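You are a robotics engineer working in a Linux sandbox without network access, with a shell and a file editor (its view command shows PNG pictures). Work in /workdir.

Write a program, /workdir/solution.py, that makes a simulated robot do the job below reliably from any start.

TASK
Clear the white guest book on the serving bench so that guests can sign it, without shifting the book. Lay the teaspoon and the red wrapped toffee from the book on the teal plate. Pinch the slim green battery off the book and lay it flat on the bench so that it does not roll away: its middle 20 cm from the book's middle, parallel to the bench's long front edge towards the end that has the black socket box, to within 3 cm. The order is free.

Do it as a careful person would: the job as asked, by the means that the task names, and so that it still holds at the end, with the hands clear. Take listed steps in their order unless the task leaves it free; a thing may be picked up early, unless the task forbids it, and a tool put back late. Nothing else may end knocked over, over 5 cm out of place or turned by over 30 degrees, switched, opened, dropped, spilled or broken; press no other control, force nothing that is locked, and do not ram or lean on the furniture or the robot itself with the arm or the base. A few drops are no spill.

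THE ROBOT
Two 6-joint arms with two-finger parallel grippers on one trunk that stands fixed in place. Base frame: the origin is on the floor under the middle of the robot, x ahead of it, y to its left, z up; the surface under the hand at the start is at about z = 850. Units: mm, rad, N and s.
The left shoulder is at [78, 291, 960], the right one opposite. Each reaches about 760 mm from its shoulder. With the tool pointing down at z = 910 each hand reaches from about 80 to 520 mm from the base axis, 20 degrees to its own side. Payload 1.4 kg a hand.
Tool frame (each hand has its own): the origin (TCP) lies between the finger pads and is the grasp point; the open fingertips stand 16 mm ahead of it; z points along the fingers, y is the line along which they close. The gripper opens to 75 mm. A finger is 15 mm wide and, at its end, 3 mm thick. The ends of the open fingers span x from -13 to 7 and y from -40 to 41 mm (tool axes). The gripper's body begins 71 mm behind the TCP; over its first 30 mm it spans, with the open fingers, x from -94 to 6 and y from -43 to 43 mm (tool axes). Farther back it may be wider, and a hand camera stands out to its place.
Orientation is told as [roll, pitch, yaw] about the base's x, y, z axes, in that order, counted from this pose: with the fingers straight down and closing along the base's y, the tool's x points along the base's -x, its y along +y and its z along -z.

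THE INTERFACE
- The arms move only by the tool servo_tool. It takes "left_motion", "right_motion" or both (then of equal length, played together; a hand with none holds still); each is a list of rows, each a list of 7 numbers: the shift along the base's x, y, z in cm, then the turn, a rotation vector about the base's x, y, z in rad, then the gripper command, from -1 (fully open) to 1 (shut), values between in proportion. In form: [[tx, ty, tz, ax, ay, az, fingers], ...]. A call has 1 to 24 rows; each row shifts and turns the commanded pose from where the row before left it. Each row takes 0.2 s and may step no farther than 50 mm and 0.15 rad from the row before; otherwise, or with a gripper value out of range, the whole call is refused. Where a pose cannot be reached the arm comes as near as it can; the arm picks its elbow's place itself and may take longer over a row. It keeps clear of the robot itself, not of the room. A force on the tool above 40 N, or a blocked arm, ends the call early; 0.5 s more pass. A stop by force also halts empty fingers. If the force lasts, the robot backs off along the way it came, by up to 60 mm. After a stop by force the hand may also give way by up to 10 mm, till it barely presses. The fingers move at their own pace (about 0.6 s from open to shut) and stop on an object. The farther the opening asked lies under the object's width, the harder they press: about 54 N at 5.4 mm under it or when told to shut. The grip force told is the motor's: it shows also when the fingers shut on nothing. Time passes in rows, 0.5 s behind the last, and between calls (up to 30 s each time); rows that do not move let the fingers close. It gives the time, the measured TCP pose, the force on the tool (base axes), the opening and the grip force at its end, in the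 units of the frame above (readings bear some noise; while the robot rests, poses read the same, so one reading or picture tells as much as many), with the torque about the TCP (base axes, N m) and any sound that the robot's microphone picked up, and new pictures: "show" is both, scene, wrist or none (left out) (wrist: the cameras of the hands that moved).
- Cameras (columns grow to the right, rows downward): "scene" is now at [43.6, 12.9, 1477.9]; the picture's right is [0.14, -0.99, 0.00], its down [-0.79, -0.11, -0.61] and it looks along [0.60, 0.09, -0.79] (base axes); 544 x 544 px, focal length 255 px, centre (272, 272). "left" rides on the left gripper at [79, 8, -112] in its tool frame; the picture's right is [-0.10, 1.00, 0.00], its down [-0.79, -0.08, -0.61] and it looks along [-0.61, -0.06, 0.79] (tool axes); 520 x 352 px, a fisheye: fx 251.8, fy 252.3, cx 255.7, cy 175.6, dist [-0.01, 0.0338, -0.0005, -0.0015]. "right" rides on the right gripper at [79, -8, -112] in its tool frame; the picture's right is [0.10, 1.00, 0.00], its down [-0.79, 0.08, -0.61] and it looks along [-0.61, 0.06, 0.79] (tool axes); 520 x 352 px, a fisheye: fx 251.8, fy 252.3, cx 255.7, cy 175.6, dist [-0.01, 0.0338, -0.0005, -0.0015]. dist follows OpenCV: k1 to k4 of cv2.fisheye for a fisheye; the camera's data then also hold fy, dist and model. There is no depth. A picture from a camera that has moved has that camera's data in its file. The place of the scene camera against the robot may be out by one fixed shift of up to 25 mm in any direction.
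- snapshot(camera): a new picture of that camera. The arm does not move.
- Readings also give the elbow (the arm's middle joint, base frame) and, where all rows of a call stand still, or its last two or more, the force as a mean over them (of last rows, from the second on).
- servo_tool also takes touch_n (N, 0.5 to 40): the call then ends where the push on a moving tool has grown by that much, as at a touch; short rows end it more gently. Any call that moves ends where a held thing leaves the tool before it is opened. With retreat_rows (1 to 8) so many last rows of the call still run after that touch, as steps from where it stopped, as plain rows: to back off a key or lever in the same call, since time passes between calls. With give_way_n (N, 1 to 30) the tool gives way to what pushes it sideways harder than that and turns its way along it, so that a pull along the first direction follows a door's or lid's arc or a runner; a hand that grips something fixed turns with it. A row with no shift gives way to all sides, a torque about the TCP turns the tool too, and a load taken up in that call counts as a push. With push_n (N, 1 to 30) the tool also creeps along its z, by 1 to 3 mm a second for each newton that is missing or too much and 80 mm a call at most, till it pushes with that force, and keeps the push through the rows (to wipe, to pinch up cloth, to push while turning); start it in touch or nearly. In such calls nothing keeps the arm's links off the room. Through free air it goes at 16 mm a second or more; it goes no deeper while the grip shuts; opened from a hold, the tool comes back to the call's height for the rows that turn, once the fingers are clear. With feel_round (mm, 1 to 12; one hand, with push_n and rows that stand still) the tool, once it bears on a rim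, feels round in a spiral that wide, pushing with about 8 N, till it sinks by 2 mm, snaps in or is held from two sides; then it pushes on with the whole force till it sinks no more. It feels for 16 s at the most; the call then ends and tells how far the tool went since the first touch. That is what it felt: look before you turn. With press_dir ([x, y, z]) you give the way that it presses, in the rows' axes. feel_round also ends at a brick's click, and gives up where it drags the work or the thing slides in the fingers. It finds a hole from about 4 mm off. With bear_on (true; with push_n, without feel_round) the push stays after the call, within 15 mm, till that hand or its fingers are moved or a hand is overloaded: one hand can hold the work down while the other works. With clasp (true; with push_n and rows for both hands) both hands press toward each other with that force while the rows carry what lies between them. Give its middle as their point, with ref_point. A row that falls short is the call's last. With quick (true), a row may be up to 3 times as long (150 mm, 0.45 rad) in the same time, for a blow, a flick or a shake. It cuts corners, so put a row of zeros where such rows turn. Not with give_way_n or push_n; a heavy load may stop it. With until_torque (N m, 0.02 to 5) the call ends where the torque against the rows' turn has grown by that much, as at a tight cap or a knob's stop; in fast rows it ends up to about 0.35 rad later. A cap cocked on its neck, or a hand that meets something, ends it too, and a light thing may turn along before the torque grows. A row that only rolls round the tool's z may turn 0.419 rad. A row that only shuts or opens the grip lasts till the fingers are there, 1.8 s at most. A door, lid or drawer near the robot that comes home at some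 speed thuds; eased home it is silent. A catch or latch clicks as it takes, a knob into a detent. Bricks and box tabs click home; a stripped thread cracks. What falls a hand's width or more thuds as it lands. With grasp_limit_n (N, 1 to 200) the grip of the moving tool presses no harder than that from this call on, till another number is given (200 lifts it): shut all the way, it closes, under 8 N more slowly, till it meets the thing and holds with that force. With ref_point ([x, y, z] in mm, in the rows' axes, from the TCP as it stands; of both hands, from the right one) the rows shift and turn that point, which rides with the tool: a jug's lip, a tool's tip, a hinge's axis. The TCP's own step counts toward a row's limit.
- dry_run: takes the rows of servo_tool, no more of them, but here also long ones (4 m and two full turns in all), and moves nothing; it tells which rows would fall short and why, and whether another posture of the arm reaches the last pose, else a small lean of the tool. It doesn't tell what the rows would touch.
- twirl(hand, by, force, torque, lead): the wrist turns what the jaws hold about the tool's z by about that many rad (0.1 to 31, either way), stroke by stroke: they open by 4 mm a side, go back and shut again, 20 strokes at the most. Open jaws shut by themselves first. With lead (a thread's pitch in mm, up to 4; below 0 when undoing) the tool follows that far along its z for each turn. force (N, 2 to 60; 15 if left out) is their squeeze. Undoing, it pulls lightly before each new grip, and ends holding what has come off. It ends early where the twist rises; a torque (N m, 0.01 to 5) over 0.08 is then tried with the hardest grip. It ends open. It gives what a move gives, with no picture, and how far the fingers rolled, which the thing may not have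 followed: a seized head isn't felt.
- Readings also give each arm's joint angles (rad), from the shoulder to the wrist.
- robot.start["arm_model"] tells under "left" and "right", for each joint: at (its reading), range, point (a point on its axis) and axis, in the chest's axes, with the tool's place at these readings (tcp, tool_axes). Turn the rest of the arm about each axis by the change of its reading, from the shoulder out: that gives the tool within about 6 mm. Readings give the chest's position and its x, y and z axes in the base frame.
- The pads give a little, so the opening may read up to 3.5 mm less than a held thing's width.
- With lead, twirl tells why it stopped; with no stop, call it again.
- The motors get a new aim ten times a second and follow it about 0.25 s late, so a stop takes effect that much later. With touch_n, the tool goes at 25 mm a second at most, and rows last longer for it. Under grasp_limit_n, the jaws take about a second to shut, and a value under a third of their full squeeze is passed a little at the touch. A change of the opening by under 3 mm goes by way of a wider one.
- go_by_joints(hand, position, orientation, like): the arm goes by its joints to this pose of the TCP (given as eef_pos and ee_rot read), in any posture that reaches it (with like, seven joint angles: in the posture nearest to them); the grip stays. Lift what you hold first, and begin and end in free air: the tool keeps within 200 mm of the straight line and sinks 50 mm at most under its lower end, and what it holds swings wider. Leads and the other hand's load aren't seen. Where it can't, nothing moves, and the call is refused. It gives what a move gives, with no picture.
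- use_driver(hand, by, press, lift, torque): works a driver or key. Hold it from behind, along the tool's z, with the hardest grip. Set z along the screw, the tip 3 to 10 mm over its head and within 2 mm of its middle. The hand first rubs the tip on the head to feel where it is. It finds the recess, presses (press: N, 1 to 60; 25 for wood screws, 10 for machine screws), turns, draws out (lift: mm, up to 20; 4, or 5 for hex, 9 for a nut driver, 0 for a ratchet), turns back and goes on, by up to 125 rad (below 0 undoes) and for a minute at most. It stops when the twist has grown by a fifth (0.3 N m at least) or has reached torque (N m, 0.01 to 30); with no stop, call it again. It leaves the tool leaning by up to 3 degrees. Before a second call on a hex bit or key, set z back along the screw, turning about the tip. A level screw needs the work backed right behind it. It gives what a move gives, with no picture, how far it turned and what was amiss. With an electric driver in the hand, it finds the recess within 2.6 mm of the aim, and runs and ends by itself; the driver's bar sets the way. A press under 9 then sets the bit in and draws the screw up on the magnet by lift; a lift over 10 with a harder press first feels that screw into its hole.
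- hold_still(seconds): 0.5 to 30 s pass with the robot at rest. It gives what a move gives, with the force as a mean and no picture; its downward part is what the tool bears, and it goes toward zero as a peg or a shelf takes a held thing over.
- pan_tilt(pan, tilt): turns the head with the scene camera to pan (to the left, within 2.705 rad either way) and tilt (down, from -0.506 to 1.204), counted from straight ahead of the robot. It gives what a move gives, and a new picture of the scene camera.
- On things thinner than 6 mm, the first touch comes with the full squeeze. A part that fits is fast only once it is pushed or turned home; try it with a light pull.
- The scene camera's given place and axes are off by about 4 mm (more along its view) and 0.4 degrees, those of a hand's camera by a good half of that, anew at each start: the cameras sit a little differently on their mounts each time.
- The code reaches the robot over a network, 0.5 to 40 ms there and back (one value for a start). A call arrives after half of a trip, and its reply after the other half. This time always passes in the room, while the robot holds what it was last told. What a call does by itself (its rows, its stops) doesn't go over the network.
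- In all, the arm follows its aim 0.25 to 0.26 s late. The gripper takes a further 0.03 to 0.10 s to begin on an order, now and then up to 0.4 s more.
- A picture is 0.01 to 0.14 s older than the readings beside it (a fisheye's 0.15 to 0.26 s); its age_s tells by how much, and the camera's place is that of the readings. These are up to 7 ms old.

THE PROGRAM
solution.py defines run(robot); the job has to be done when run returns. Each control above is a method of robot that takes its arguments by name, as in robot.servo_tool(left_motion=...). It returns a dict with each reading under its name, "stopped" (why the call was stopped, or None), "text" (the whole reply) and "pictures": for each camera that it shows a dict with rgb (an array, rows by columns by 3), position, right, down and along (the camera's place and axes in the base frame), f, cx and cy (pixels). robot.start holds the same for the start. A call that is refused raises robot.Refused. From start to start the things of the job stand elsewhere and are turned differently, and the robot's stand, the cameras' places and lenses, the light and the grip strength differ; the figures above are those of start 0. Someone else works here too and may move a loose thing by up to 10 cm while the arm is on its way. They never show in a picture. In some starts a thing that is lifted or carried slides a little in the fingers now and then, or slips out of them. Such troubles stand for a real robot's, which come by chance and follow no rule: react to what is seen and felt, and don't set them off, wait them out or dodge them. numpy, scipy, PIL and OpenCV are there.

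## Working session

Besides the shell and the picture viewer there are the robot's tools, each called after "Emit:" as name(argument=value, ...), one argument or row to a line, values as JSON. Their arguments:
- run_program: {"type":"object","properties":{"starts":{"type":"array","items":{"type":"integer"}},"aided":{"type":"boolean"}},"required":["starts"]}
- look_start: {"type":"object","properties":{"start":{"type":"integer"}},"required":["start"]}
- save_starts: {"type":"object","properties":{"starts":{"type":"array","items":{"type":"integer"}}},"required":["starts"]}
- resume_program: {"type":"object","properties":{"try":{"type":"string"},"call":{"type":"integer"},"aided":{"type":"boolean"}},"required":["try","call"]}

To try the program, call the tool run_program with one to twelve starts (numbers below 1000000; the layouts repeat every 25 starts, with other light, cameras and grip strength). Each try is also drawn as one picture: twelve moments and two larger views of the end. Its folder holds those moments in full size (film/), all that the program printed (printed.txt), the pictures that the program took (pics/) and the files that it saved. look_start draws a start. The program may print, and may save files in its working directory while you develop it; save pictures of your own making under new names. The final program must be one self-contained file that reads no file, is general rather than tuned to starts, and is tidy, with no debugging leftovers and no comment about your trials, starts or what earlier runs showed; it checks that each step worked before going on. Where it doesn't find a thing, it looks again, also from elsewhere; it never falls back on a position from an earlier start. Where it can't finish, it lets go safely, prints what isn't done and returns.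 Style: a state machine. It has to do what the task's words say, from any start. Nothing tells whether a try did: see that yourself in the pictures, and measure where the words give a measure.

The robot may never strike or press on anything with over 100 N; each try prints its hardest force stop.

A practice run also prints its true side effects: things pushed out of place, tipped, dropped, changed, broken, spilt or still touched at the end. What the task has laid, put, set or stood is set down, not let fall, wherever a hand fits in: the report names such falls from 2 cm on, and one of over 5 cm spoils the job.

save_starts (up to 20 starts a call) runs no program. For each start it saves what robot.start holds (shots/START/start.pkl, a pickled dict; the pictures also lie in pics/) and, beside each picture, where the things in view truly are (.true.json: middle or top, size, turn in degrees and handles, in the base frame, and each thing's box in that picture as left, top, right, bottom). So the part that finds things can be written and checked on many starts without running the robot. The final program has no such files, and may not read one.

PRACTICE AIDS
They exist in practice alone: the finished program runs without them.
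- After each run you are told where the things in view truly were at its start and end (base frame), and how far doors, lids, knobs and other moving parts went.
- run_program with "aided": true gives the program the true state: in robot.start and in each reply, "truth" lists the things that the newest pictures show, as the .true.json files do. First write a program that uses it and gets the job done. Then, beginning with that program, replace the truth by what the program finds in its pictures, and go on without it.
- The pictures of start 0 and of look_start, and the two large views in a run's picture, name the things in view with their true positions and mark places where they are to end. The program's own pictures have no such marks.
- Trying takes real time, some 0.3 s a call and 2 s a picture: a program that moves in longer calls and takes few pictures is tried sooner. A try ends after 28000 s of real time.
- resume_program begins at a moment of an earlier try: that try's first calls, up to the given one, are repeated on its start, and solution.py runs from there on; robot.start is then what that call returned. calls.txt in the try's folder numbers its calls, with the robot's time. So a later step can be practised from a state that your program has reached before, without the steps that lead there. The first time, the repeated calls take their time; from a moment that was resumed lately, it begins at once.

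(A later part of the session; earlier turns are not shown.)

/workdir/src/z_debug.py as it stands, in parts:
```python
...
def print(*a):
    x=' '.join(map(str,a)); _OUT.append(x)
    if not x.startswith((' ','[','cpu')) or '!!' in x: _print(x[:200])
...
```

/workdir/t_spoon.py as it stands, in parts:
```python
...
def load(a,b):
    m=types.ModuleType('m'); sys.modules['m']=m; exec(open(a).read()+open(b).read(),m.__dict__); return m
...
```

```bash
cd /workdir && for s in 44 51; do echo "=== $s"; grep -v -e shift -e move runs/029_start$s/trace.txt | cut -c1-150 | head -62; done
```

```text
=== 44
[0.0 #0] SURVEY
    survey book [511.9, 31.0] edge 0.0 142.0 tea [512.5, 94.7] -0.2 z861 s0.00 (true [512.0, 95.0, 868.0] 0 tilt 0) | bat [514.9, -35.9] 0.0 z861 s0.0
[7.6 #3] CHOOSE
    plan battery right along 0 aside 0 yaw 0.0 open 36.4 clear 4.0 tilt [25.0, 25.0] goal [511.9, -169.0] 0.0 cost 3.0
[7.6 #3] APPROACH
    look 6 [-10.0, 15.4, 6.5] [1.3, -4.3, 1.3] plate [9.2, 215.4] 75 42 off 1  
    sight bat [559.1, -6.6] 82.3 z861 s0.62 (true [560.0, 6.0, 868.0] -98 tilt 38) | tea [512.5, 94.7] -0.2 z861 s0.00 (true [512.0, 95.0, 868.0] 0 ti
    look 10 [-8.2, 5.1, 2.9] [0.7, -6.0, 0.7] plate [9.2, 214.8] 81 57 off 5  
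    sight bat [559.1, -4.6] 81.6 z861 s0.59 (true [560.0, 6.0, 868.0] -98 tilt 38) | tea [512.5, 94.7] -0.2 z861 s0.00 (true [512.0, 95.0, 868.0] 0 ti
    plan battery right along 0 aside 0 yaw -14.3 open 36.4 clear 4.0 tilt [44.0, 44.0] goal [511.9, -169.0] 14.3 cost 22.5
[27.9 #10] STRADDLE
    look 13 [-4.9, 4.4, 6.2] [0.8, -5.8, 0.6] plate [9.0, 214.9] 60 53 off 4  
    sight bat [558.9, -4.6] 81.3 z861 s0.62 (true [560.0, 6.0, 868.0] -98 tilt 38) | tea [512.5, 94.7] -0.2 z861 s0.00 (true [512.0, 95.0, 868.0] 0 ti
      creep True err [-0.1, 0.1, 0.7]
    look 22 [-2.3, 11.8, 10.4] [0.8, -5.7, 0.8] plate [8.5, 213.4] 74 52 off 2  
    sight bat [554.2, -4.1] 71.7 z861 s0.51 (true [560.0, 6.0, 868.0] -98 tilt 38) | tea [383.1, 113.8] -91.6 z850 s0.36 (true [512.0, 95.0, 868.0] 0 
      creep True err [1.1, 1.0, -3.6]
    look 26 [-2.8, 14.1, 11.2] [0.8, -5.8, 1.0] plate [8.6, 212.7] 62 52 off 16  
    sight bat [550.5, -5.0] 64.1 z861 s0.48 (true [560.0, 6.0, 868.0] -98 tilt 39) | tea [383.1, 113.8] -91.6 z850 s0.36 (true [512.0, 95.0, 868.0] 0 
      creep True err [1.8, 1.6, -2.7]
    look 28 [-2.1, 14.7, 10.8] [0.8, -5.7, 1.0] plate [8.3, 213.2] 61 51 off 17  
    sight bat [550.8, -9.5] 69.6 z861 s0.52 (true [560.0, 5.0, 868.0] -99 tilt 39) | tea [382.1, 113.8] -91.6 z850 s0.36 (true [511.0, 94.0, 868.0] 0 
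straddle: the fingers don't get round the battery
[51.9 #28] RECOVER
[51.9 #28] SURVEY
    survey book [510.8, 30.0] edge 0.0 141.0 bat [557.8, 7.3] -97.4 z861 s0.00 (true [559.0, 5.0, 868.0] -101 tilt 39) | tea [511.5, 94.8] -0.0 z861 s
[62.8 #32] CHOOSE
    plan battery right along 0 aside 0 yaw -180.0 open 36.4 clear 4.0 tilt [50.0, 50.0] goal [510.8, -170.0] -180.0 cost 18.4
[62.8 #32] APPROACH
    look 38 [-5.5, 8.9, 6.9] [0.8, -6.0, 0.7] plate [9.3, 215.1] 68 51 off 8  
    sight bat [562.0, 22.9] -98.1 z861 s0.37 (true [559.0, 5.0, 868.0] -101 tilt 39) | tea [511.5, 94.8] -0.0 z861 s0.00 (true [511.0, 94.0, 868.0] 0 
    plan battery right along 0 aside 0 yaw 165.7 open 36.4 clear 4.0 tilt [47.0, 47.0] goal [510.8, -170.0] -165.7 cost 23.9
[77.7 #38] STRADDLE
    look 40 [-3.8, 11.5, 10.2] [0.8, -5.8, 0.7] plate [8.6, 217.2] 59 58 off 3  
    sight bat [561.1, 16.0] -106.6 z861 s0.40 (true [559.0, 5.0, 868.0] -101 tilt 39) | tea [511.5, 94.8] -0.0 z861 s0.00 (true [511.0, 94.0, 868.0] 0
      creep True err [0.4, 0.3, -1.2]
    look 51 [-4.0, 12.8, 11.1] [0.8, -5.7, 1.0] plate [9.1, 213.0] 53 54 off 15  
    sight bat [573.3, 56.2] -108.9 z861 s0.36 (true [559.0, 5.0, 868.0] -101 tilt 39) | tea [511.5, 94.8] -0.0 z861 s0.00 (true [511.0, 94.0, 868.0] 0
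[94.6 #51] BACK_OFF
[99.3 #52] APPROACH
    look 56 [-7.7, 9.1, 8.2] [0.8, -5.7, 0.5] plate [9.7, 215.7] 55 60 off 7  
    sight bat [561.2, 15.1] -106.1 z861 s0.40 (true [559.0, 5.0, 868.0] -101 tilt 39) | tea [376.1, 80.9] 81.4 z850 s0.36 (true [511.0, 94.0, 868.0] 0
    plan battery right along 0 aside 0 yaw -180.0 open 36.4 clear 4.0 tilt [47.0, 47.0] goal [510.8, -170.0] -180.0 cost 16.7
[103.1 #56] STRADDLE
    look 59 [-6.9, 13.4, 9.0] [0.8, -5.9, 0.9] plate [8.5, 216.3] 59 61 off 7  
    sight bat [561.3, 18.8] -104.1 z861 s0.40 (true [559.0, 5.0, 868.0] -101 tilt 39) | tea [376.1, 80.9] 81.4 z850 s0.36 (true [511.0, 94.0, 868.0] 0
      creep True err [0.9, 0.0, 1.3]
    look 69 [-4.9, 11.5, 10.6] [0.8, -5.8, 0.9] plate [9.4, 214.3] 63 57 off 9  
    sight bat [561.3, 18.8] -104.1 z861 s0.40 (true [559.0, 5.0, 868.0] -101 tilt 39) | tea [376.1, 80.9] 81.4 z850 s0.36 (true [511.0, 94.0, 868.0] 0
      creep True err [1.6, -1.1, -1.4]
    look 71 [-4.4, 9.8, 11.0] [0.8, -5.9, 0.8] plate [8.6, 213.3] 61 56 off 11  
    sight bat [561.3, 18.8] -104.1 z861 s0.40 (true [559.0, 5.0, 868.0] -101 tilt 39) | tea [376.1, 80.9] 81.4 z850 s0.36 (true [511.0, 94.0, 868.0] 0
[120.8 #71] PINCH
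    look 73 [-4.2, 9.6, 10.7] [0.8, -5.8, 0.8] plate [10.3, 211.9] 61 54 off 10  
    sight bat [561.3, 18.8] -104.1 z861 s0.40 (true [559.0, 5.0, 868.0] -101 tilt 39) | tea [376.1, 80.9] 81.4 z850 s0.36 (true [511.0, 94.0, 868.0] 0
    look 75 [-3.8, 9.5, 11.0] [0.8, -5.8, 0.7] plate [10.6, 210.2] 59 52 off 11  
    sight bat [561.3, 18.8] -104.1 z861 s0.40 (true [559.0, 5.0, 868.0] -101 tilt 39) | tea [376.1, 80.9] 81.4 z850 s0.36 (true [511.0, 94.0, 868.0] 0
    look 77 [-3.4, 8.8, 11.0] [0.9, -5.9, 0.5] plate [8.9, 208.7] 56 52 off 15  
    sight bat [561.3, 18.8] -104.1 z861 s0.40 (true [559.0, 5.0, 868.0] -101 tilt 39) | tea [376.1, 80.9] 81.4 z850 s0.36 (true [511.0, 94.0, 868.0] 0
    look 79 [-3.1, 8.7, 11.0] [0.8, -5.8, 0.7] plate [10.6, 207.7] 57 53 off 14  
    sight bat [561.3, 18.8] -104.1 z861 s0.40 (true [559.0, 5.0, 868.0] -101 tilt 39) | tea [376.1, 80.9] 81.4 z850 s0.36 (true [511.0, 94.0, 868.0] 0
    look 81 [-2.7, 8.7, 11.1] [0.9, -5.9, 0.5] plate [10.4, 209.2] 57 53 off 14  
=== 51
[0.0 #0] SURVEY
    survey book [558.5, -64.1] edge 0.0 137.0 tea [557.2, 4.0] -0.2 z861 s0.00 (true [557.0, 4.0, 868.0] 0 tilt 0) | bat [558.2, -125.5] -5.8 z861 s0.
[5.9 #3] CHOOSE
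    plan battery right along 0 aside 0 yaw 0.0 open 36.4 clear 4.0 tilt [25.0, 25.0] goal [558.5, -264.1] -5.8 cost 2.8
[5.9 #3] APPROACH
    look 6 [0.9, 2.4, -0.1] [0.7, 1.6, -5.5] plate [-16.4, 243.7] 55 17 off 3  
    sight bat [596.9, -95.3] 22.6 z861 s0.83 (true [598.0, -94.0, 868.0] 24 tilt 20) | tea [555.5, 3.1] -0.5 z861 s0.50 (true [557.0, 4.0, 868.0] 0 ti
    look 8 [-3.0, 1.4, -2.4] [0.6, 3.1, -5.7] plate [-16.7, 243.0] 69 48 off 0  
    sight bat [595.7, -95.0] 25.0 z861 s0.65 (true [598.0, -94.0, 868.0] 24 tilt 20) | tea [548.2, -0.1] -3.6 z861 s0.34 (true [557.0, 4.0, 868.0] 0 t
    plan battery right along 0 aside 0 yaw 0.0 open 36.4 clear 4.0 tilt [29.0, 29.0] goal [558.5, -264.1] 25.0 cost 4.8
[19.7 #8] STRADDLE
    look 10 [-0.7, 1.5, -4.1] [0.5, 3.2, -5.7] plate [-17.1, 242.5] 65 48 off 4  
    sight bat [594.9, -95.5] 25.3 z861 s0.51 (true [598.0, -94.0, 868.0] 24 tilt 20) | tea [573.2, 97.2] -165.4 z850 s0.32 (true [557.0, 4.0, 868.0] 0
      creep True err [0.2, -0.4, 1.5]
    look 14 [-0.4, 0.9, -3.8] [0.5, 3.3, -5.7] plate [-17.6, 241.9] 62 48 off 7  
    sight bat [594.6, -94.6] 25.9 z861 s0.30 (true [598.0, -94.0, 868.0] 24 tilt 20) | tea [573.2, 97.2] -165.4 z850 s0.32 (true [557.0, 4.0, 868.0] 0
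[30.6 #14] PINCH
      fingers 0.0 gap 13.3 23.8 [592.8, -95.5, 885.0]
[34.5 #15] CARRY
    look 18 [-1.5, 5.0, -2.1] [1.3, 3.4, -5.7] plate [-19.0, 237.7] 88 54 off 5  
[39.8 #18] SET_DOWN
      touch True z-expected [3.4, -0.3, 0.3] [11.1, 8.3, 6.6, 4.9, 3.1, 0.5, 0.2, 0.0, 0.3]
[49.1 #30] RELEASE
[54.2 #33] SURVEY
    survey book [558.5, -64.4] edge 0.0 137.0 bat [564.3, -275.5] 26.8 z850 s0.00 (true [567.0, -273.0, 857.0] 24 tilt 64) | tea [557.8, 4.0] -0.4 z86
[61.1 #37] CHOOSE
    plan teaspoon left along 10 aside 0 yaw 0.0 open 25.8 clear 5.5 tilt [37.0, 37.0] goal [547.9, 179.2] -0.4 cost 8.9
[61.1 #37] APPROACH
    look 40 [-3.4, -6.8, 9.3] [0.4, -3.2, -0.1] plate [-17.1, 244.2] 61 34 off 2  
    sight tea [555.3, 4.5] -0.2 z861 s0.63 (true [557.0, 4.0, 868.0] 0 tilt 0) | bat [564.3, -275.5] 26.8 z850 s0.00 (true [567.0, -273.0, 857.0] 24 t
    plan teaspoon left along 10 aside 0 yaw 0.0 open 25.8 clear 5.5 tilt [37.0, 37.0] goal [547.4, 179.8] -0.2 cost 8.9
[70.8 #40] STRADDLE
    look 43 [-3.4, -6.7, 8.4] [0.5, -3.3, -0.2] plate [-18.8, 244.0] 63 35 off 2  
    sight tea [554.8, 4.8] 0.3 z861 s0.54 (true [557.0, 4.0, 868.0] 0 tilt 0) | bat [564.3, -275.5] 26.8 z850 s0.00 (true [567.0, -273.0, 857.0] 24 ti
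      creep True err [-0.5, 0.2, 0.9]
    look 47 [-2.6, -6.2, 8.4] [0.5, -3.2, -0.2] plate [-18.2, 244.3] 63 35 off 2  
    sight tea [554.8, 4.6] 0.1 z861 s0.50 (true [557.0, 4.0, 868.0] 0 tilt 0) | bat [564.3, -275.5] 26.8 z850 s0.00 (true [567.0, -273.0, 857.0] 24 ti
[79.2 #47] PINCH
    look 49 [-2.5, -5.8, 8.4] [0.5, -3.2, -0.2] plate [-18.2, 244.3] 62 35 off 3  
    sight tea [554.8, 4.9] 0.4 z861 s0.49 (true [557.0, 4.0, 868.0] 0 tilt 0) | bat [564.3, -275.5] 26.8 z850 s0.00 (true [567.0, -273.0, 857.0] 24 ti
    look 51 [-2.2, -5.1, 8.6] [0.5, -3.2, -0.1] plate [-18.1, 244.5] 63 35 off 3  
    sight tea [555.0, 4.3] -0.1 z861 s0.48 (true [557.0, 4.0, 868.0] 0 tilt 0) | bat [564.3, -275.5] 26.8 z850 s0.00 (true [567.0, -273.0, 857.0] 24 t
    look 53 [-1.8, -4.6, 8.7] [0.5, -3.3, 0.0] plate [-18.3, 244.3] 62 34 off 3  
    sight tea [556.0, 4.6] 0.2 z861 s0.50 (true [557.0, 4.0, 868.0] 0 tilt 0) | bat [564.3, -275.5] 26.8 z850 s0.00 (true [567.0, -273.0, 857.0] 24 ti
    look 55 [-2.0, -4.7, 8.7] [0.5, -3.3, 0.0] plate [-18.2, 244.3] 62 35 off 3  
    sight tea [556.0, 4.7] 0.5 z861 s0.49 (true [557.0, 4.0, 868.0] 0 tilt 0) | bat [564.3, -275.5] 26.8 z850 s0.00 (true [567.0, -273.0, 857.0] 24 ti
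    look 57 [-2.1, -4.7, 8.7] [0.5, -3.3, -0.0] plate [-18.0, 244.5] 63 35 off 2  
    sight tea [556.0, 4.7] 0.6 z861 s0.48 (true [557.0, 4.0, 868.0] 0 tilt 0) | bat [564.3, -275.5] 26.8 z850 s0.00 (true [567.0, -273.0, 857.0] 24 ti
      fingers 0.0 gap 4.4 24.7 [562.1, 5.4, 883.1]
[102.0 #58] CARRY
   !! 103.9 ["left joints allow a turn about the tool's z of: [2.618, -1.571]", 'stopped in row 5 (left hand): the held thing left the tool; the comma
carry: stopped in row 5 (left hand): the held thing left the tool; the commanded pose is now the measured one
[103.9 #59] RECOVER
      fingers 25.8 gap 25.5 0.0 [563.4, 4.9, 910.4]
[105.2 #60] SURVEY
    survey book [558.7, -64.8] edge 0.0 137.0 tea [554.5, 4.1] -0.7 z861 s0.00 (true [555.0, 4.0, 868.0] -1 tilt 0) | bat [564.3, -275.5] 26.8 z850 s0
[113.4 #64] CHOOSE
    plan teaspoon left along 10 aside 0 yaw 0.0 open 25.8 clear 5.5 tilt [37.0, 37.0] goal [547.9, 178.9] -0.7 cost 8.9
[113.4 #64] APPROACH
    look 68 [-3.4, -7.0, 8.4] [0.5, -3.3, -0.2] plate [-17.6, 244.2] 66 35 off 1  
    sight tea [552.5, 4.6] -0.7 z861 s0.64 (true [555.0, 4.0, 868.0] -1 tilt 0) | bat [564.3, -275.5] 26.8 z850 s0.00 (true [567.0, -273.0, 857.0] 24 
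    plan teaspoon left along 10 aside 0 yaw 0.0 open 25.8 clear 5.5 tilt [37.0, 37.0] goal [547.1, 179.3] -0.7 cost 8.9
```

```bash
cd /workdir && cat ov.py && grep -v -e shift -e move runs/029_start44/trace.txt | cut -c1-150 | sed -n 62,100p; python3 ov.py 029_start44 10 22 28 38 56 69
```

```text
"""ov.py run n1 n2 ... : overlay of true things on hand pictures (log index)"""
import sys,pickle,numpy as np,cv2
import solution as S
from scipy.spatial.transform import Rotation as Rot
run=sys.argv[1]; d=pickle.load(open(f'runs/{run}/log.pkl','rb'))
evs=[e for e in d['ev'] if 'scene' not in d['log'][e['n']-1][2]['pictures']]
N={'teaspoon':S.SPOON,'wrapped toffee':S.TOFFEE,'aa battery':S.BATTERY}
if len(sys.argv)<3: print([e['n'] for e in evs]); sys.exit()
tiles=[]
for n in map(int,sys.argv[2:]):
    e=[e for e in evs if e['n']==n][0]; rep=d['log'][n-1][2]; side=list(rep['pictures'])[0]; pic=rep['pictures'][side]
    v=S.View(pic); v.origin=e['origin']; v.axes=e['axes']
    Z=2; im=cv2.resize(pic['rgb'],None,fx=Z,fy=Z,interpolation=cv2.INTER_CUBIC).copy()
    st=e['state']; pts,_,_=S.landmark_edges(st[6:8],st[8],st[9:])
    for p in v.project(pts): cv2.circle(im,tuple(np.round((p+.5)*Z-.5).astype(int).tolist()),1,(255,0,255),-1)
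    T={t['name']:t for t in rep.get('truth',[])}
    if 'guest book' in T:
        sh=st[6:8]-T['guest book']['centre'][:2]
        for name,k in N.items():
            if name in T:
                t=T[name]; z=861 if t['centre'][2]>866 else 855 if t['centre'][2]>860 else 850
                th=S.Thing(k,np.array(t['centre'][:2])+sh,np.radians(t['yaw']),z)
                m=np.zeros(im.shape[:2],np.uint8); S.fill_sections(m,(v.project(S.body_sections(th))+.5)*Z-.5)
                cs,_=cv2.findContours(m,cv2.RETR_EXTERNAL,cv2.CHAIN_APPROX_NONE); cv2.drawContours(im,cs,-1,(255,255,0),1)
    im=im[::-1,::-1][60:704].copy()
    cv2.putText(im,str(n),(5,20),0,.7,(255,255,255),2); tiles.append(im)
if len(tiles)%2: tiles.append(tiles[0]*0)
cv2.imwrite('pics/ov.png',np.vstack([np.hstack(tiles[i:i+2]) for i in range(0,len(tiles),2)])[...,::-1])
    look 81 [-2.7, 8.7, 11.1] [0.9, -5.9, 0.5] plate [10.4, 209.2] 57 53 off 14  
    sight bat [561.3, 18.8] -104.1 z861 s0.40 (true [559.0, 5.0, 868.0] -101 tilt 39) | tea [376.1, 80.9] 81.4 z850 s0.36 (true [511.0, 94.0, 868.0] 0
    look 83 [-3.0, 8.5, 11.2] [0.8, -5.9, 0.7] plate [9.0, 211.0] 56 54 off 13  
    sight bat [561.3, 18.8] -104.1 z861 s0.40 (true [559.0, 5.0, 868.0] -101 tilt 39) | tea [376.1, 80.9] 81.4 z850 s0.36 (true [511.0, 94.0, 868.0] 0
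    look 85 [-3.0, 8.7, 11.1] [0.8, -5.8, 0.6] plate [10.5, 208.5] 57 54 off 14  
    sight bat [561.3, 18.8] -104.1 z861 s0.40 (true [559.0, 5.0, 868.0] -101 tilt 39) | tea [376.1, 80.9] 81.4 z850 s0.36 (true [511.0, 94.0, 868.0] 0
      fingers 0.0 gap 13.4 24.5 [558.2, 15.6, 878.8]
[145.8 #86] CARRY
    look 89 [-6.1, 12.3, 15.0] [0.0, -4.9, 1.1] plate [10.5, 208.5] 54 19 off 5  
[152.0 #89] SET_DOWN
      touch True z-expected [5.5, 1.7, -0.9] [7.3, 5.2, 4.6, 2.2, 1.9, -0.5, -0.8, -1.1, -0.9]
[161.0 #100] RELEASE
[166.5 #103] SURVEY
    survey book [511.0, 30.2] edge 0.0 141.0 bat [491.8, -179.6] -0.1 z850 s0.00 (true [504.0, -180.0, 857.0] -180 tilt 64) | tea [511.5, 94.8] -0.0 z
[173.7 #107] CHOOSE
    plan teaspoon left along 10 aside 0 yaw 0.0 open 25.8 clear 5.5 tilt [25.0, 25.0] goal [526.0, 245.1] -0.0 cost 2.8
[173.7 #107] APPROACH
    look 110 [0.1, 12.8, -8.2] [-1.1, 4.1, 2.6] plate [8.8, 215.3] 56 47 off 2  
    sight tea [502.3, 96.7] 1.0 z861 s0.64 (true [511.0, 94.0, 868.0] 0 tilt 0) | bat [491.8, -179.6] -0.1 z850 s0.00 (true [504.0, -180.0, 857.0] -18
    plan teaspoon left along 10 aside 0 yaw 0.0 open 25.8 clear 5.5 tilt [25.0, 25.0] goal [525.8, 245.6] 1.0 cost 2.9
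[181.7 #110] STRADDLE
    look 112 [0.3, 15.3, -7.3] [-1.1, 4.2, 2.7] plate [8.5, 215.5] 65 48 off 1  
    sight tea [509.5, 95.6] -1.0 z861 s0.63 (true [511.0, 94.0, 868.0] 0 tilt 0) | bat [491.8, -179.6] -0.1 z850 s0.00 (true [504.0, -180.0, 857.0] -1
      creep True err [-0.4, -0.0, 1.7]
    look 120 [0.2, 15.1, -6.8] [-1.1, 4.2, 2.6] plate [8.3, 215.6] 57 45 off 2  
    sight tea [510.5, 95.4] 0.1 z861 s0.58 (true [511.0, 94.0, 868.0] 0 tilt 0) | bat [491.8, -179.6] -0.1 z850 s0.00 (true [504.0, -180.0, 857.0] -18
      creep True err [-0.2, -0.6, 1.3]
    look 122 [-0.3, 15.0, -6.8] [-1.1, 4.3, 2.6] plate [8.2, 215.6] 58 44 off 1  
    sight tea [510.3, 95.4] 0.1 z861 s0.57 (true [511.0, 94.0, 868.0] 0 tilt 0) | bat [491.8, -179.6] -0.1 z850 s0.00 (true [504.0, -180.0, 857.0] -18
[194.6 #122] PINCH
    look 124 [-0.3, 13.9, -6.5] [-1.2, 4.3, 2.5] plate [8.4, 215.6] 57 44 off 2  
    sight tea [510.0, 95.4] 0.1 z861 s0.57 (true [511.0, 94.0, 868.0] 0 tilt 0) | bat [491.8, -179.6] -0.1 z850 s0.00 (true [504.0, -180.0, 857.0] -18
    look 126 [-0.3, 14.2, -6.5] [-1.2, 4.2, 2.4] plate [8.4, 215.6] 55 44 off 3  
    sight tea [510.3, 95.4] 0.1 z861 s0.58 (true [511.0, 94.0, 868.0] 0 tilt 0) | bat [491.8, -179.6] -0.1 z850 s0.00 (true [504.0, -180.0, 857.0] -18
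    look 128 [-0.6, 13.9, -6.9] [-1.1, 4.3, 2.4] plate [8.4, 215.6] 56 44 off 3  
    sight tea [509.8, 95.4] 0.3 z861 s0.58 (true [511.0, 94.0, 868.0] 0 tilt 0) | bat [491.8, -179.6] -0.1 z850 s0.00 (true [504.0, -180.0, 857.0] -18
      fingers 0.0 gap 4.5 28.9 [515.4, 100.4, 883.6]
[206.2 #129] CARRY
    look 132 [-0.5, 5.6, -7.6] [-2.2, 4.0, 2.6] plate [10.3, 214.7] 48 46 off 0  
```

View /workdir/pics/ov.png

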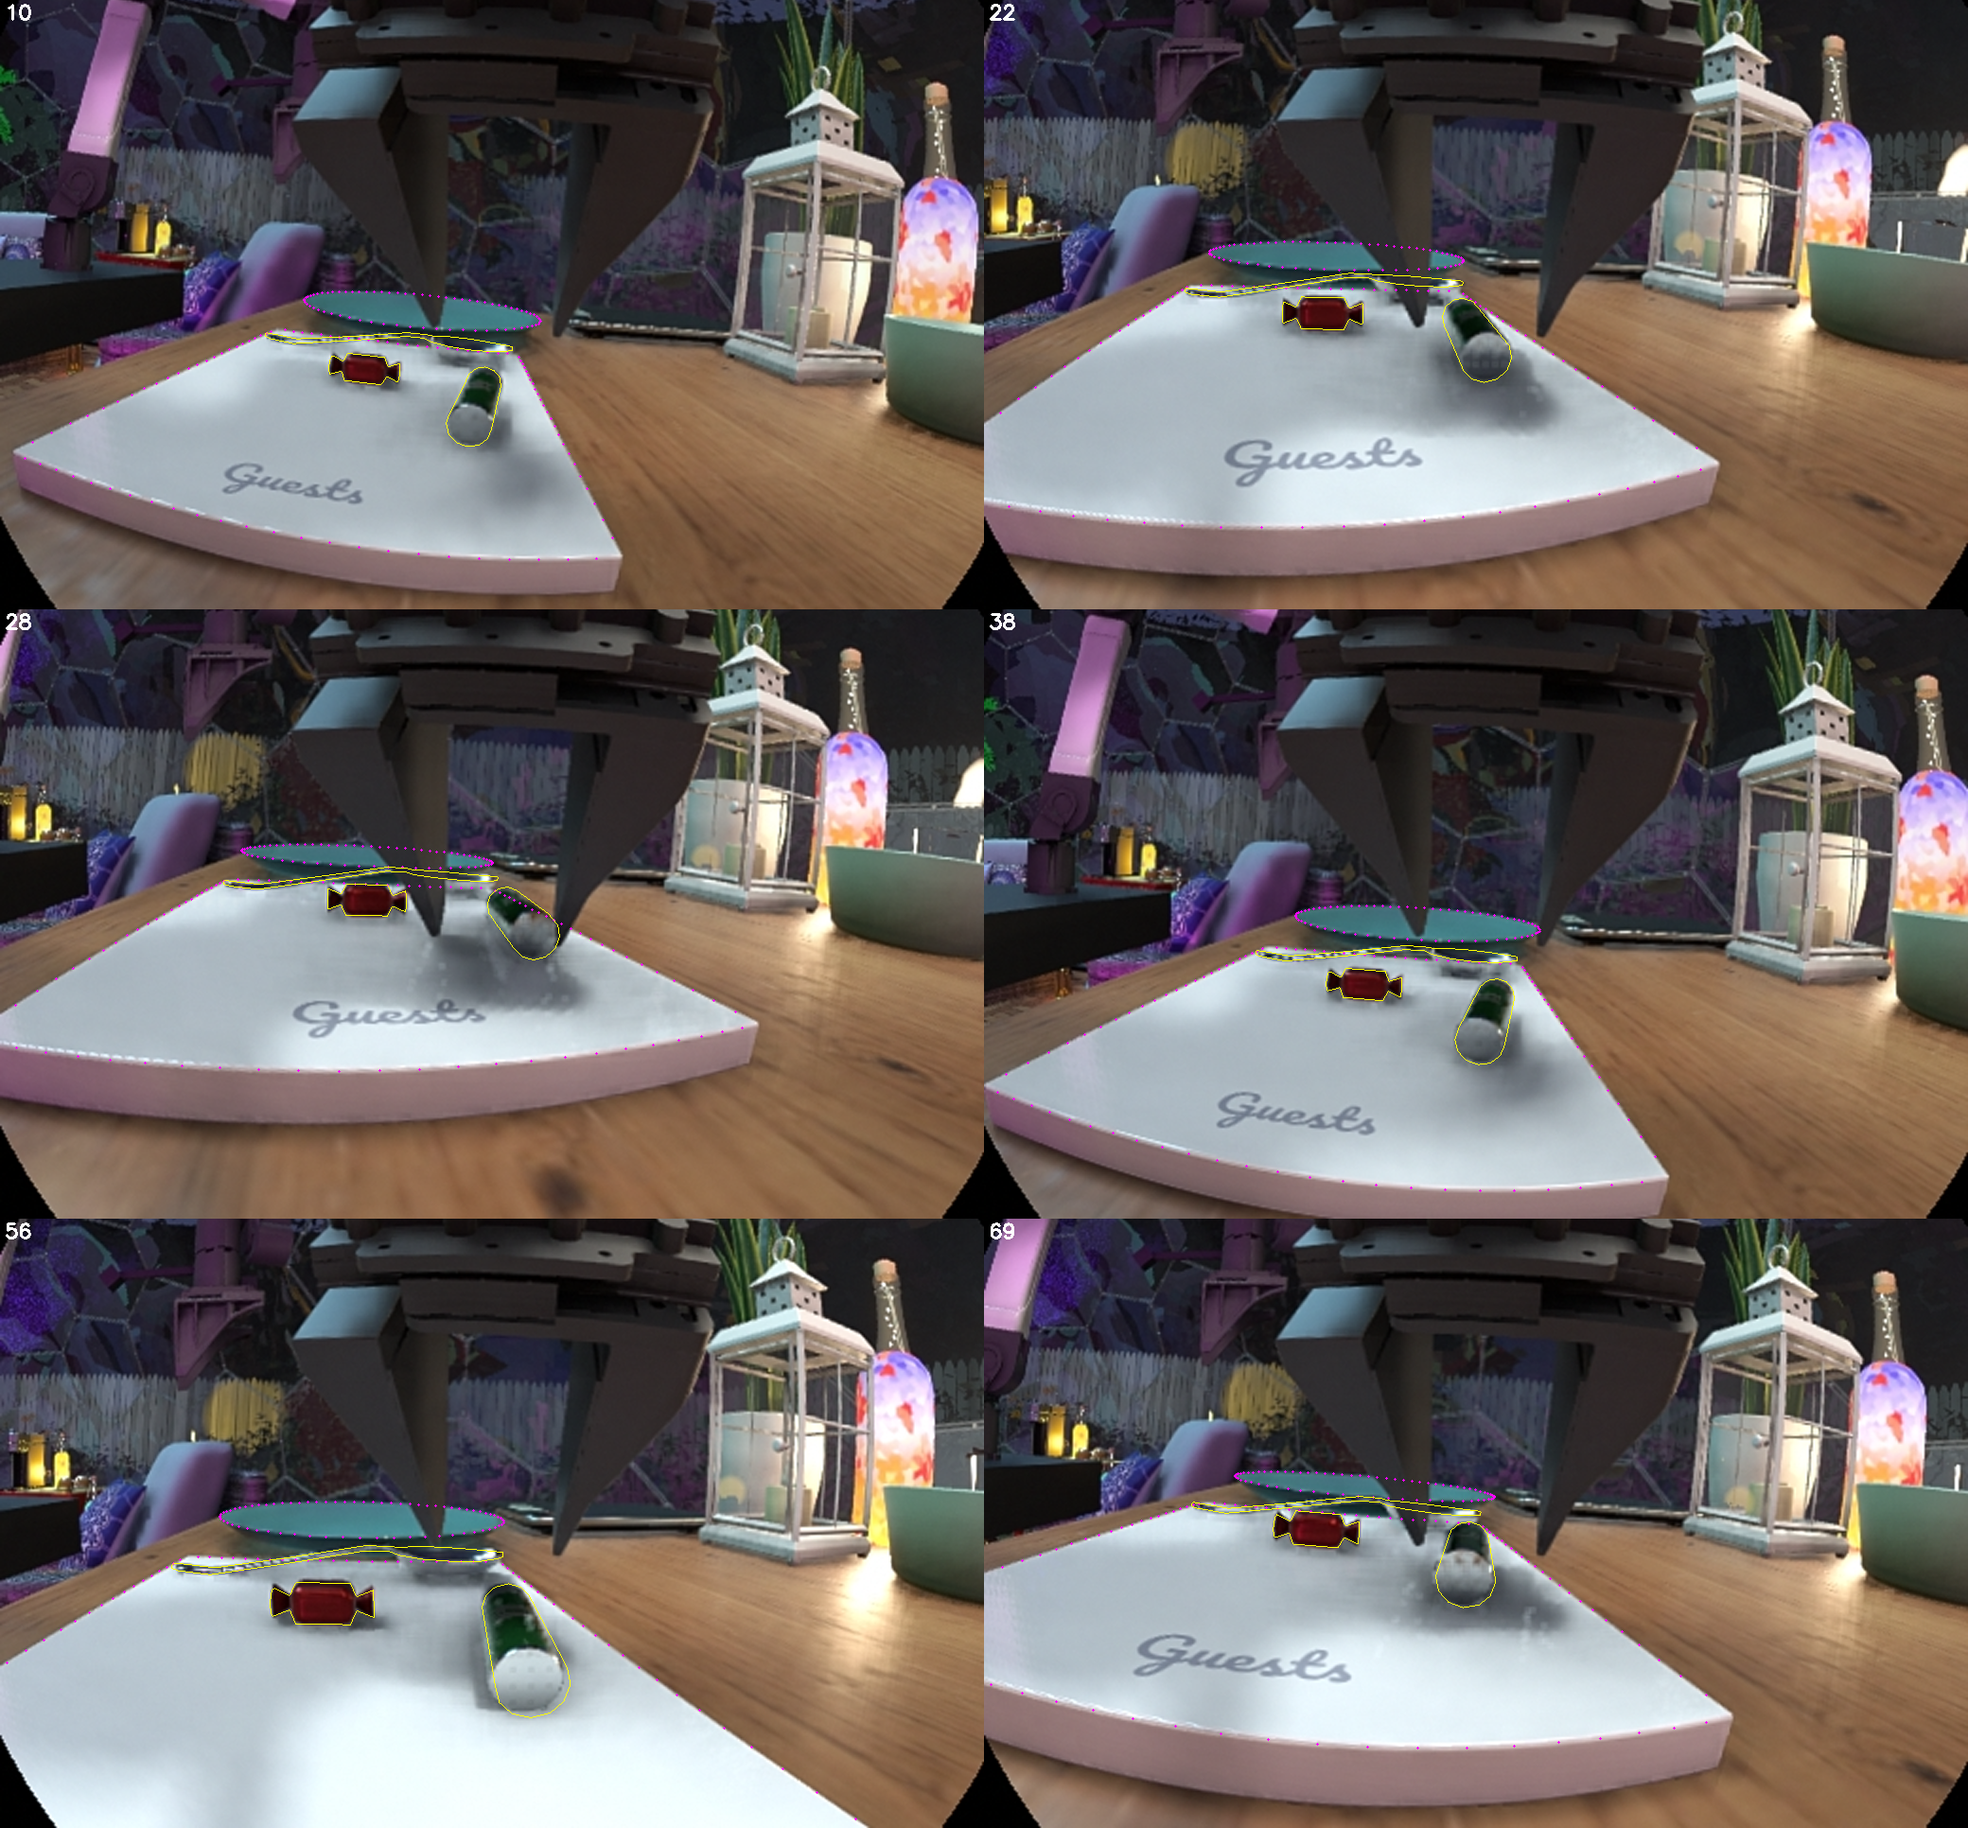

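```bash
cd /workdir && cat > t_moves.py <<'E'
import glob,pickle,numpy as np,os
n=0
for d in sorted(glob.glob('runs/0*')):
    r=int(d[5:8])
    if r in (24,25,26,27,28) or not os.path.exists(d+'/log.pkl'): continue
    try: L=pickle.load(open(d+'/log.pkl','rb'))
    except Exception as e: continue
    if 'truth' not in L['start']: continue
    n+=1
    last={t['name']:t for t in L['start']['truth']}
    shut={'left':False,'right':False}; ever=0
    for i,(name,kw,rep) in enumerate(L['log']):
        if 'grasp_limit_n' in kw: ever+=1
        for t in rep.get('truth',[]):
            k=t['name']
            if k in ('teaspoon','side plate','wrapped toffee','aa battery','guest book') and k in last:
                dd=np.subtract(t['centre'],last[k]['centre'])
                busy=min(rep['left_finger_gap'],rep['right_finger_gap'])<17
                if np.hypot(*dd[:2])>25 and (k in('side plate','guest book') or (abs(dd[2])<3 and not busy and last[k]['centre'][2]>866) or ever==0):
                    b=last.get('guest book',{}).get('centre',[0,0,0])
                    print(d[5:],i,'pinches',ever,k,dd.round(),'yaw',round(t['yaw']-last[k]['yaw']),'rel book',np.subtract(t['centre'],b).round())
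            last[k]=t
print(n)
E
python3 t_moves.py
```

```text
Traceback (most recent call last):
  File "/workdir/t_moves.py", line 8, in <module>
    if 'truth' not in L['start']: continue
                      ~^^^^^^^^^
TypeError: list indices must be integers or slices, not str
```

```bash
cd /workdir && sed -i "s/if 'truth' not in L\['start'\]: continue/if not isinstance(L,dict) or 'truth' not in L['start']: continue/" t_moves.py && python3 t_moves.py
```

```text
007_start0 89 pinches 0 teaspoon [ -7. -25.   0.] yaw -12 rel book [-7. 45. 13.]
014_start0 6 pinches 0 teaspoon [  5. -30.   0.] yaw -2 rel book [ 5. 40. 13.]
016_start3 6 pinches 0 aa battery [40. 29.  0.] yaw 13 rel book [ 40. -31.  13.]
016_start7 67 pinches 2 teaspoon [ -1. -26.   0.] yaw -9 rel book [-8. 45. 13.]
017_start10 6 pinches 0 aa battery [20. 55.  0.] yaw -3 rel book [20. -5. 13.]
017_start6 6 pinches 0 aa battery [30.  7.  0.] yaw 2 rel book [ 30. -53.  13.]
018_start15 6 pinches 0 aa battery [-23.  62.   0.] yaw -1 rel book [-23.   2.  13.]
018_start17 40 pinches 1 teaspoon [  8. -25.   0.] yaw -9 rel book [ 8. 45. 13.]
029_start40 6 pinches 0 aa battery [-32.  46.   0.] yaw -2 rel book [-32. -14.  13.]
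029_start42 8 pinches 0 aa battery [30. -7.  0.] yaw -3 rel book [ 30. -67.  13.]
029_start44 5 pinches 0 aa battery [43. 33.  0.] yaw -95 rel book [ 48. -19.  13.]
029_start50 6 pinches 0 aa battery [45. 30.  0.] yaw 3 rel book [ 45. -30.  13.]
029_start51 4 pinches 0 aa battery [41. 32.  0.] yaw 24 rel book [ 41. -28.  13.]
53
```

```bash
cd /workdir && grep -v -e shift -e move -e look runs/029_start40/trace.txt | cut -c1-150 | sed -n 18,80p; cat t_fit.py | head -40
```

```text
[50.6 #31] RELEASE
[55.6 #34] SURVEY
    survey book [531.6, 58.3] edge 0.0 164.0 bat [538.9, -132.6] -0.8 z850 s0.00 (true [541.0, -133.0, 857.0] -2 tilt 167) | tea [535.5, 136.6] -0.1 z
[62.9 #38] CHOOSE
    plan teaspoon left along 10 aside 0 yaw 0.0 open 25.8 clear 5.5 tilt [25.0, 25.0] goal [521.6, 289.4] -0.1 cost 2.7
[62.9 #38] APPROACH
    sight tea [531.5, 137.3] -0.6 z861 s0.72 (true [535.0, 137.0, 868.0] 0 tilt 0) | bat [538.9, -132.6] -0.8 z850 s0.00 (true [541.0, -133.0, 857.0] 
    plan teaspoon left along 10 aside 0 yaw 0.0 open 25.8 clear 5.5 tilt [25.0, 25.0] goal [520.7, 290.4] -0.6 cost 2.6
[70.7 #41] STRADDLE
    sight tea [533.0, 137.5] -0.1 z861 s0.65 (true [535.0, 137.0, 868.0] 0 tilt 0) | bat [538.9, -132.6] -0.8 z850 s0.00 (true [541.0, -133.0, 857.0] 
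      creep True err [0.1, 0.4, -0.3]
    sight tea [533.0, 137.2] -0.6 z861 s0.59 (true [535.0, 137.0, 868.0] 0 tilt 0) | bat [538.9, -132.6] -0.8 z850 s0.00 (true [541.0, -133.0, 857.0] 
[80.5 #50] PINCH
    sight tea [533.8, 137.5] -0.0 z861 s0.58 (true [535.0, 137.0, 868.0] 0 tilt 0) | bat [538.9, -132.6] -0.8 z850 s0.00 (true [541.0, -133.0, 857.0] 
    sight tea [533.0, 137.3] -0.0 z861 s0.58 (true [535.0, 137.0, 868.0] 0 tilt 0) | bat [538.9, -132.6] -0.8 z850 s0.00 (true [541.0, -133.0, 857.0] 
    sight tea [533.3, 137.6] 0.0 z861 s0.58 (true [535.0, 137.0, 868.0] 0 tilt 0) | bat [538.9, -132.6] -0.8 z850 s0.00 (true [541.0, -133.0, 857.0] -
    sight tea [533.0, 137.3] -0.2 z861 s0.57 (true [535.0, 137.0, 868.0] 0 tilt 0) | bat [538.9, -132.6] -0.8 z850 s0.00 (true [541.0, -133.0, 857.0] 
    sight tea [532.8, 137.6] 0.0 z861 s0.58 (true [535.0, 137.0, 868.0] 0 tilt 0) | bat [538.9, -132.6] -0.8 z850 s0.00 (true [541.0, -133.0, 857.0] -
    sight tea [533.0, 137.3] 0.0 z861 s0.56 (true [535.0, 137.0, 868.0] 0 tilt 0) | bat [538.9, -132.6] -0.8 z850 s0.00 (true [541.0, -133.0, 857.0] -
    sight tea [533.0, 137.5] -0.1 z861 s0.57 (true [535.0, 137.0, 868.0] 0 tilt 0) | bat [538.9, -132.6] -0.8 z850 s0.00 (true [541.0, -133.0, 857.0] 
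      fingers 0.0 gap 4.6 25.7 [536.0, 128.0, 881.1]
[102.9 #65] CARRY
   !! 107.5 ["left joints allow a turn about the tool's z of: [2.094, -2.094]", 'stopped in row 12 (left hand): the held thing left the tool; the comm
carry: stopped in row 12 (left hand): the held thing left the tool; the commanded pose is now the measured one
[107.5 #67] RECOVER
      fingers 25.8 gap 26.0 0.0 [525.5, 269.4, 903.5]
[108.9 #68] SURVEY
    survey book [531.9, 57.8] edge 0.0 164.0 tea [523.1, 215.5] -42.6 z859 s0.00 (true [528.0, 210.0, 870.0] -29 tilt 18) | bat [538.9, -132.6] -0.8 z
[115.4 #72] CHOOSE
    plan teaspoon left along 10 aside 0 yaw 0.0 open 25.8 clear 10.7 tilt [25.0, 25.0] goal [521.9, 288.6] -1.4 cost 15.9
[115.4 #72] APPROACH
    sight tea [528.7, 209.4] -29.5 z862 s0.62 (true [528.0, 210.0, 870.0] -29 tilt 18) | bat [538.9, -132.6] -0.8 z850 s0.00 (true [541.0, -133.0, 857
    plan teaspoon left along 4 aside 0 yaw 0.0 open 26.2 clear 9.7 tilt [25.0, 25.0] goal [520.0, 286.4] -29.5 cost 12.8
[124.1 #75] STRADDLE
    sight tea [528.8, 209.0] -29.8 z862 s0.55 (true [528.0, 210.0, 870.0] -29 tilt 18) | bat [538.9, -132.6] -0.8 z850 s0.00 (true [541.0, -133.0, 857
      creep True err [0.8, 0.1, 1.3]
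    sight tea [529.0, 209.4] -29.4 z862 s0.52 (true [528.0, 210.0, 870.0] -29 tilt 18) | bat [538.9, -132.6] -0.8 z850 s0.00 (true [541.0, -133.0, 857
      creep True err [-0.6, -1.6, 0.7]
    sight tea [528.3, 209.1] -30.2 z862 s0.50 (true [528.0, 210.0, 870.0] -29 tilt 18) | bat [538.9, -132.6] -0.8 z850 s0.00 (true [541.0, -133.0, 857
[141.1 #87] PINCH
    sight tea [528.5, 209.1] -30.0 z862 s0.49 (true [528.0, 210.0, 870.0] -29 tilt 18) | bat [538.9, -132.6] -0.8 z850 s0.00 (true [541.0, -133.0, 857
    sight tea [527.7, 209.6] -29.6 z862 s0.48 (true [528.0, 210.0, 870.0] -29 tilt 18) | bat [538.9, -132.6] -0.8 z850 s0.00 (true [541.0, -133.0, 857
    sight tea [527.7, 209.6] -29.6 z862 s0.48 (true [528.0, 210.0, 870.0] -29 tilt 18) | bat [538.9, -132.6] -0.8 z850 s0.00 (true [541.0, -133.0, 857
    sight tea [527.8, 209.2] -29.6 z862 s0.52 (true [528.0, 210.0, 870.0] -29 tilt 18) | bat [538.9, -132.6] -0.8 z850 s0.00 (true [541.0, -133.0, 857
      fingers 0.0 gap 4.8 25.3 [526.8, 197.5, 888.2]
[160.7 #96] CARRY
   !! 165.3 ["left joints allow a turn about the tool's z of: [1.571, -2.618]", 'stopped in row 7 (left hand): the held thing left the tool; the comma
carry: stopped in row 7 (left hand): the held thing left the tool; the commanded pose is now the measured one
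[165.3 #98] RECOVER
      fingers 26.2 gap 26.1 0.1 [521.0, 285.4, 922.9]
[166.7 #99] SURVEY
    survey book [531.6, 57.5] edge 0.0 164.0 tea [511.5, 299.0] -30.4 z857 s0.00 (true [511.0, 300.0, 864.0] -32 tilt 13) | bat [538.9, -132.8] -0.2 z
[173.0 #103] CHOOSE
    plan teaspoon left along 10 aside 0 yaw 0.0 open 25.8 clear 5.5 tilt [25.0, 25.0] goal [520.5, 289.4] -30.4 cost 3.2
[173.0 #103] APPROACH
    sight tea [509.1, 301.7] -30.4 z857 s0.64 (true [511.0, 300.0, 864.0] -32 tilt 13) | bat [538.9, -132.8] -0.2 z850 s0.00 (true [541.0, -133.0, 857
    plan teaspoon left along 10 aside 0 yaw 0.0 open 25.8 clear 5.5 tilt [25.0, 25.0] goal [520.0, 289.7] -30.4 cost 3.3
[181.2 #107] STRADDLE
    sight tea [511.6, 299.1] -30.5 z857 s0.65 (true [511.0, 300.0, 864.0] -32 tilt 13) | bat [538.9, -132.8] -0.2 z850 s0.00 (true [541.0, -133.0, 857
      creep True err [0.0, -0.1, 1.0]
    sight tea [511.5, 298.9] -30.5 z857 s0.60 (true [511.0, 300.0, 864.0] -32 tilt 13) | bat [538.9, -132.8] -0.2 z850 s0.00 (true [541.0, -133.0, 857
[191.7 #118] PINCH
    sight tea [511.8, 299.0] -30.5 z857 s0.62 (true [511.0, 300.0, 864.0] -32 tilt 13) | bat [538.9, -132.8] -0.2 z850 s0.00 (true [541.0, -133.0, 857
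"""t_fit run [n..]: refit things from truth-ish guesses in logged hand views; show likeness"""
import sys,pickle,numpy as np,cv2
import solution as S
run=sys.argv[1]; d=pickle.load(open(f'runs/{run}/log.pkl','rb'))
class R: start=d['start']
K={'teaspoon':S.SPOON,'wrapped toffee':S.TOFFEE,'aa battery':S.BATTERY}
name=[k for k in K if sys.argv[2] in k][0]; kind=K[name]
def hv(e):
    rep=d['log'][e['n']-1][2]; side=list(rep['pictures'])[0]
    if side=='scene':
        v=S.View(rep['pictures'][side])
    else:
        a=S.Arm(R,side); a.reply=rep; tcp,tool=a.read_pose; st=e['state']; Q=S.rotation(st[3:6])
        v=S.HandView(rep['pictures'][side],tcp,tool,a.gap,(Q@tool).T@(e['origin']-tcp-st[:3]),(Q@tool).T@e['axes'])
    v.correct(e['state']); return v,rep
want=list(map(int,sys.argv[3:])); tiles=[]; T={}
for e in d['ev']:
    for _,_,r in d['log'][:e['n']]: T.update({t['name']:t for t in r.get('truth',[])})
    if want and e['n'] not in want: continue
    v,rep=hv(e); t=T[name]; sh=e['state'][6:8]-T['guest book']['centre'][:2]
    if t['centre'][2]>872: continue
    z=861 if t['centre'][2]>866 else 856 if t['centre'][2]>860 else 850
    g=S.Thing(kind,np.array(t['centre'][:2])+sh,np.radians(t['yaw']),z); th,sc=S.fit_thing(v,g)
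    print(e['n'],list(rep['pictures']),z,(th.xy-g.xy).round(1),round(np.degrees(S.wrap(th.yaw-g.yaw)),1),round(float(sc),2),'roll',round(np.degrees(th.roll),1),'true',t['tilt'])
    if want:
        top=S.TopView(v,g.xy,100,z+6,.5); tiles.append(np.vstack([top.rgb*(.5+.5*top.clear[...,None]),np.repeat(255*top.likeness(kind)[...,None],3,2)]))
if tiles: cv2.imwrite('pics/ov.png',np.hstack(tiles).astype(np.uint8)[...,::-1])
```

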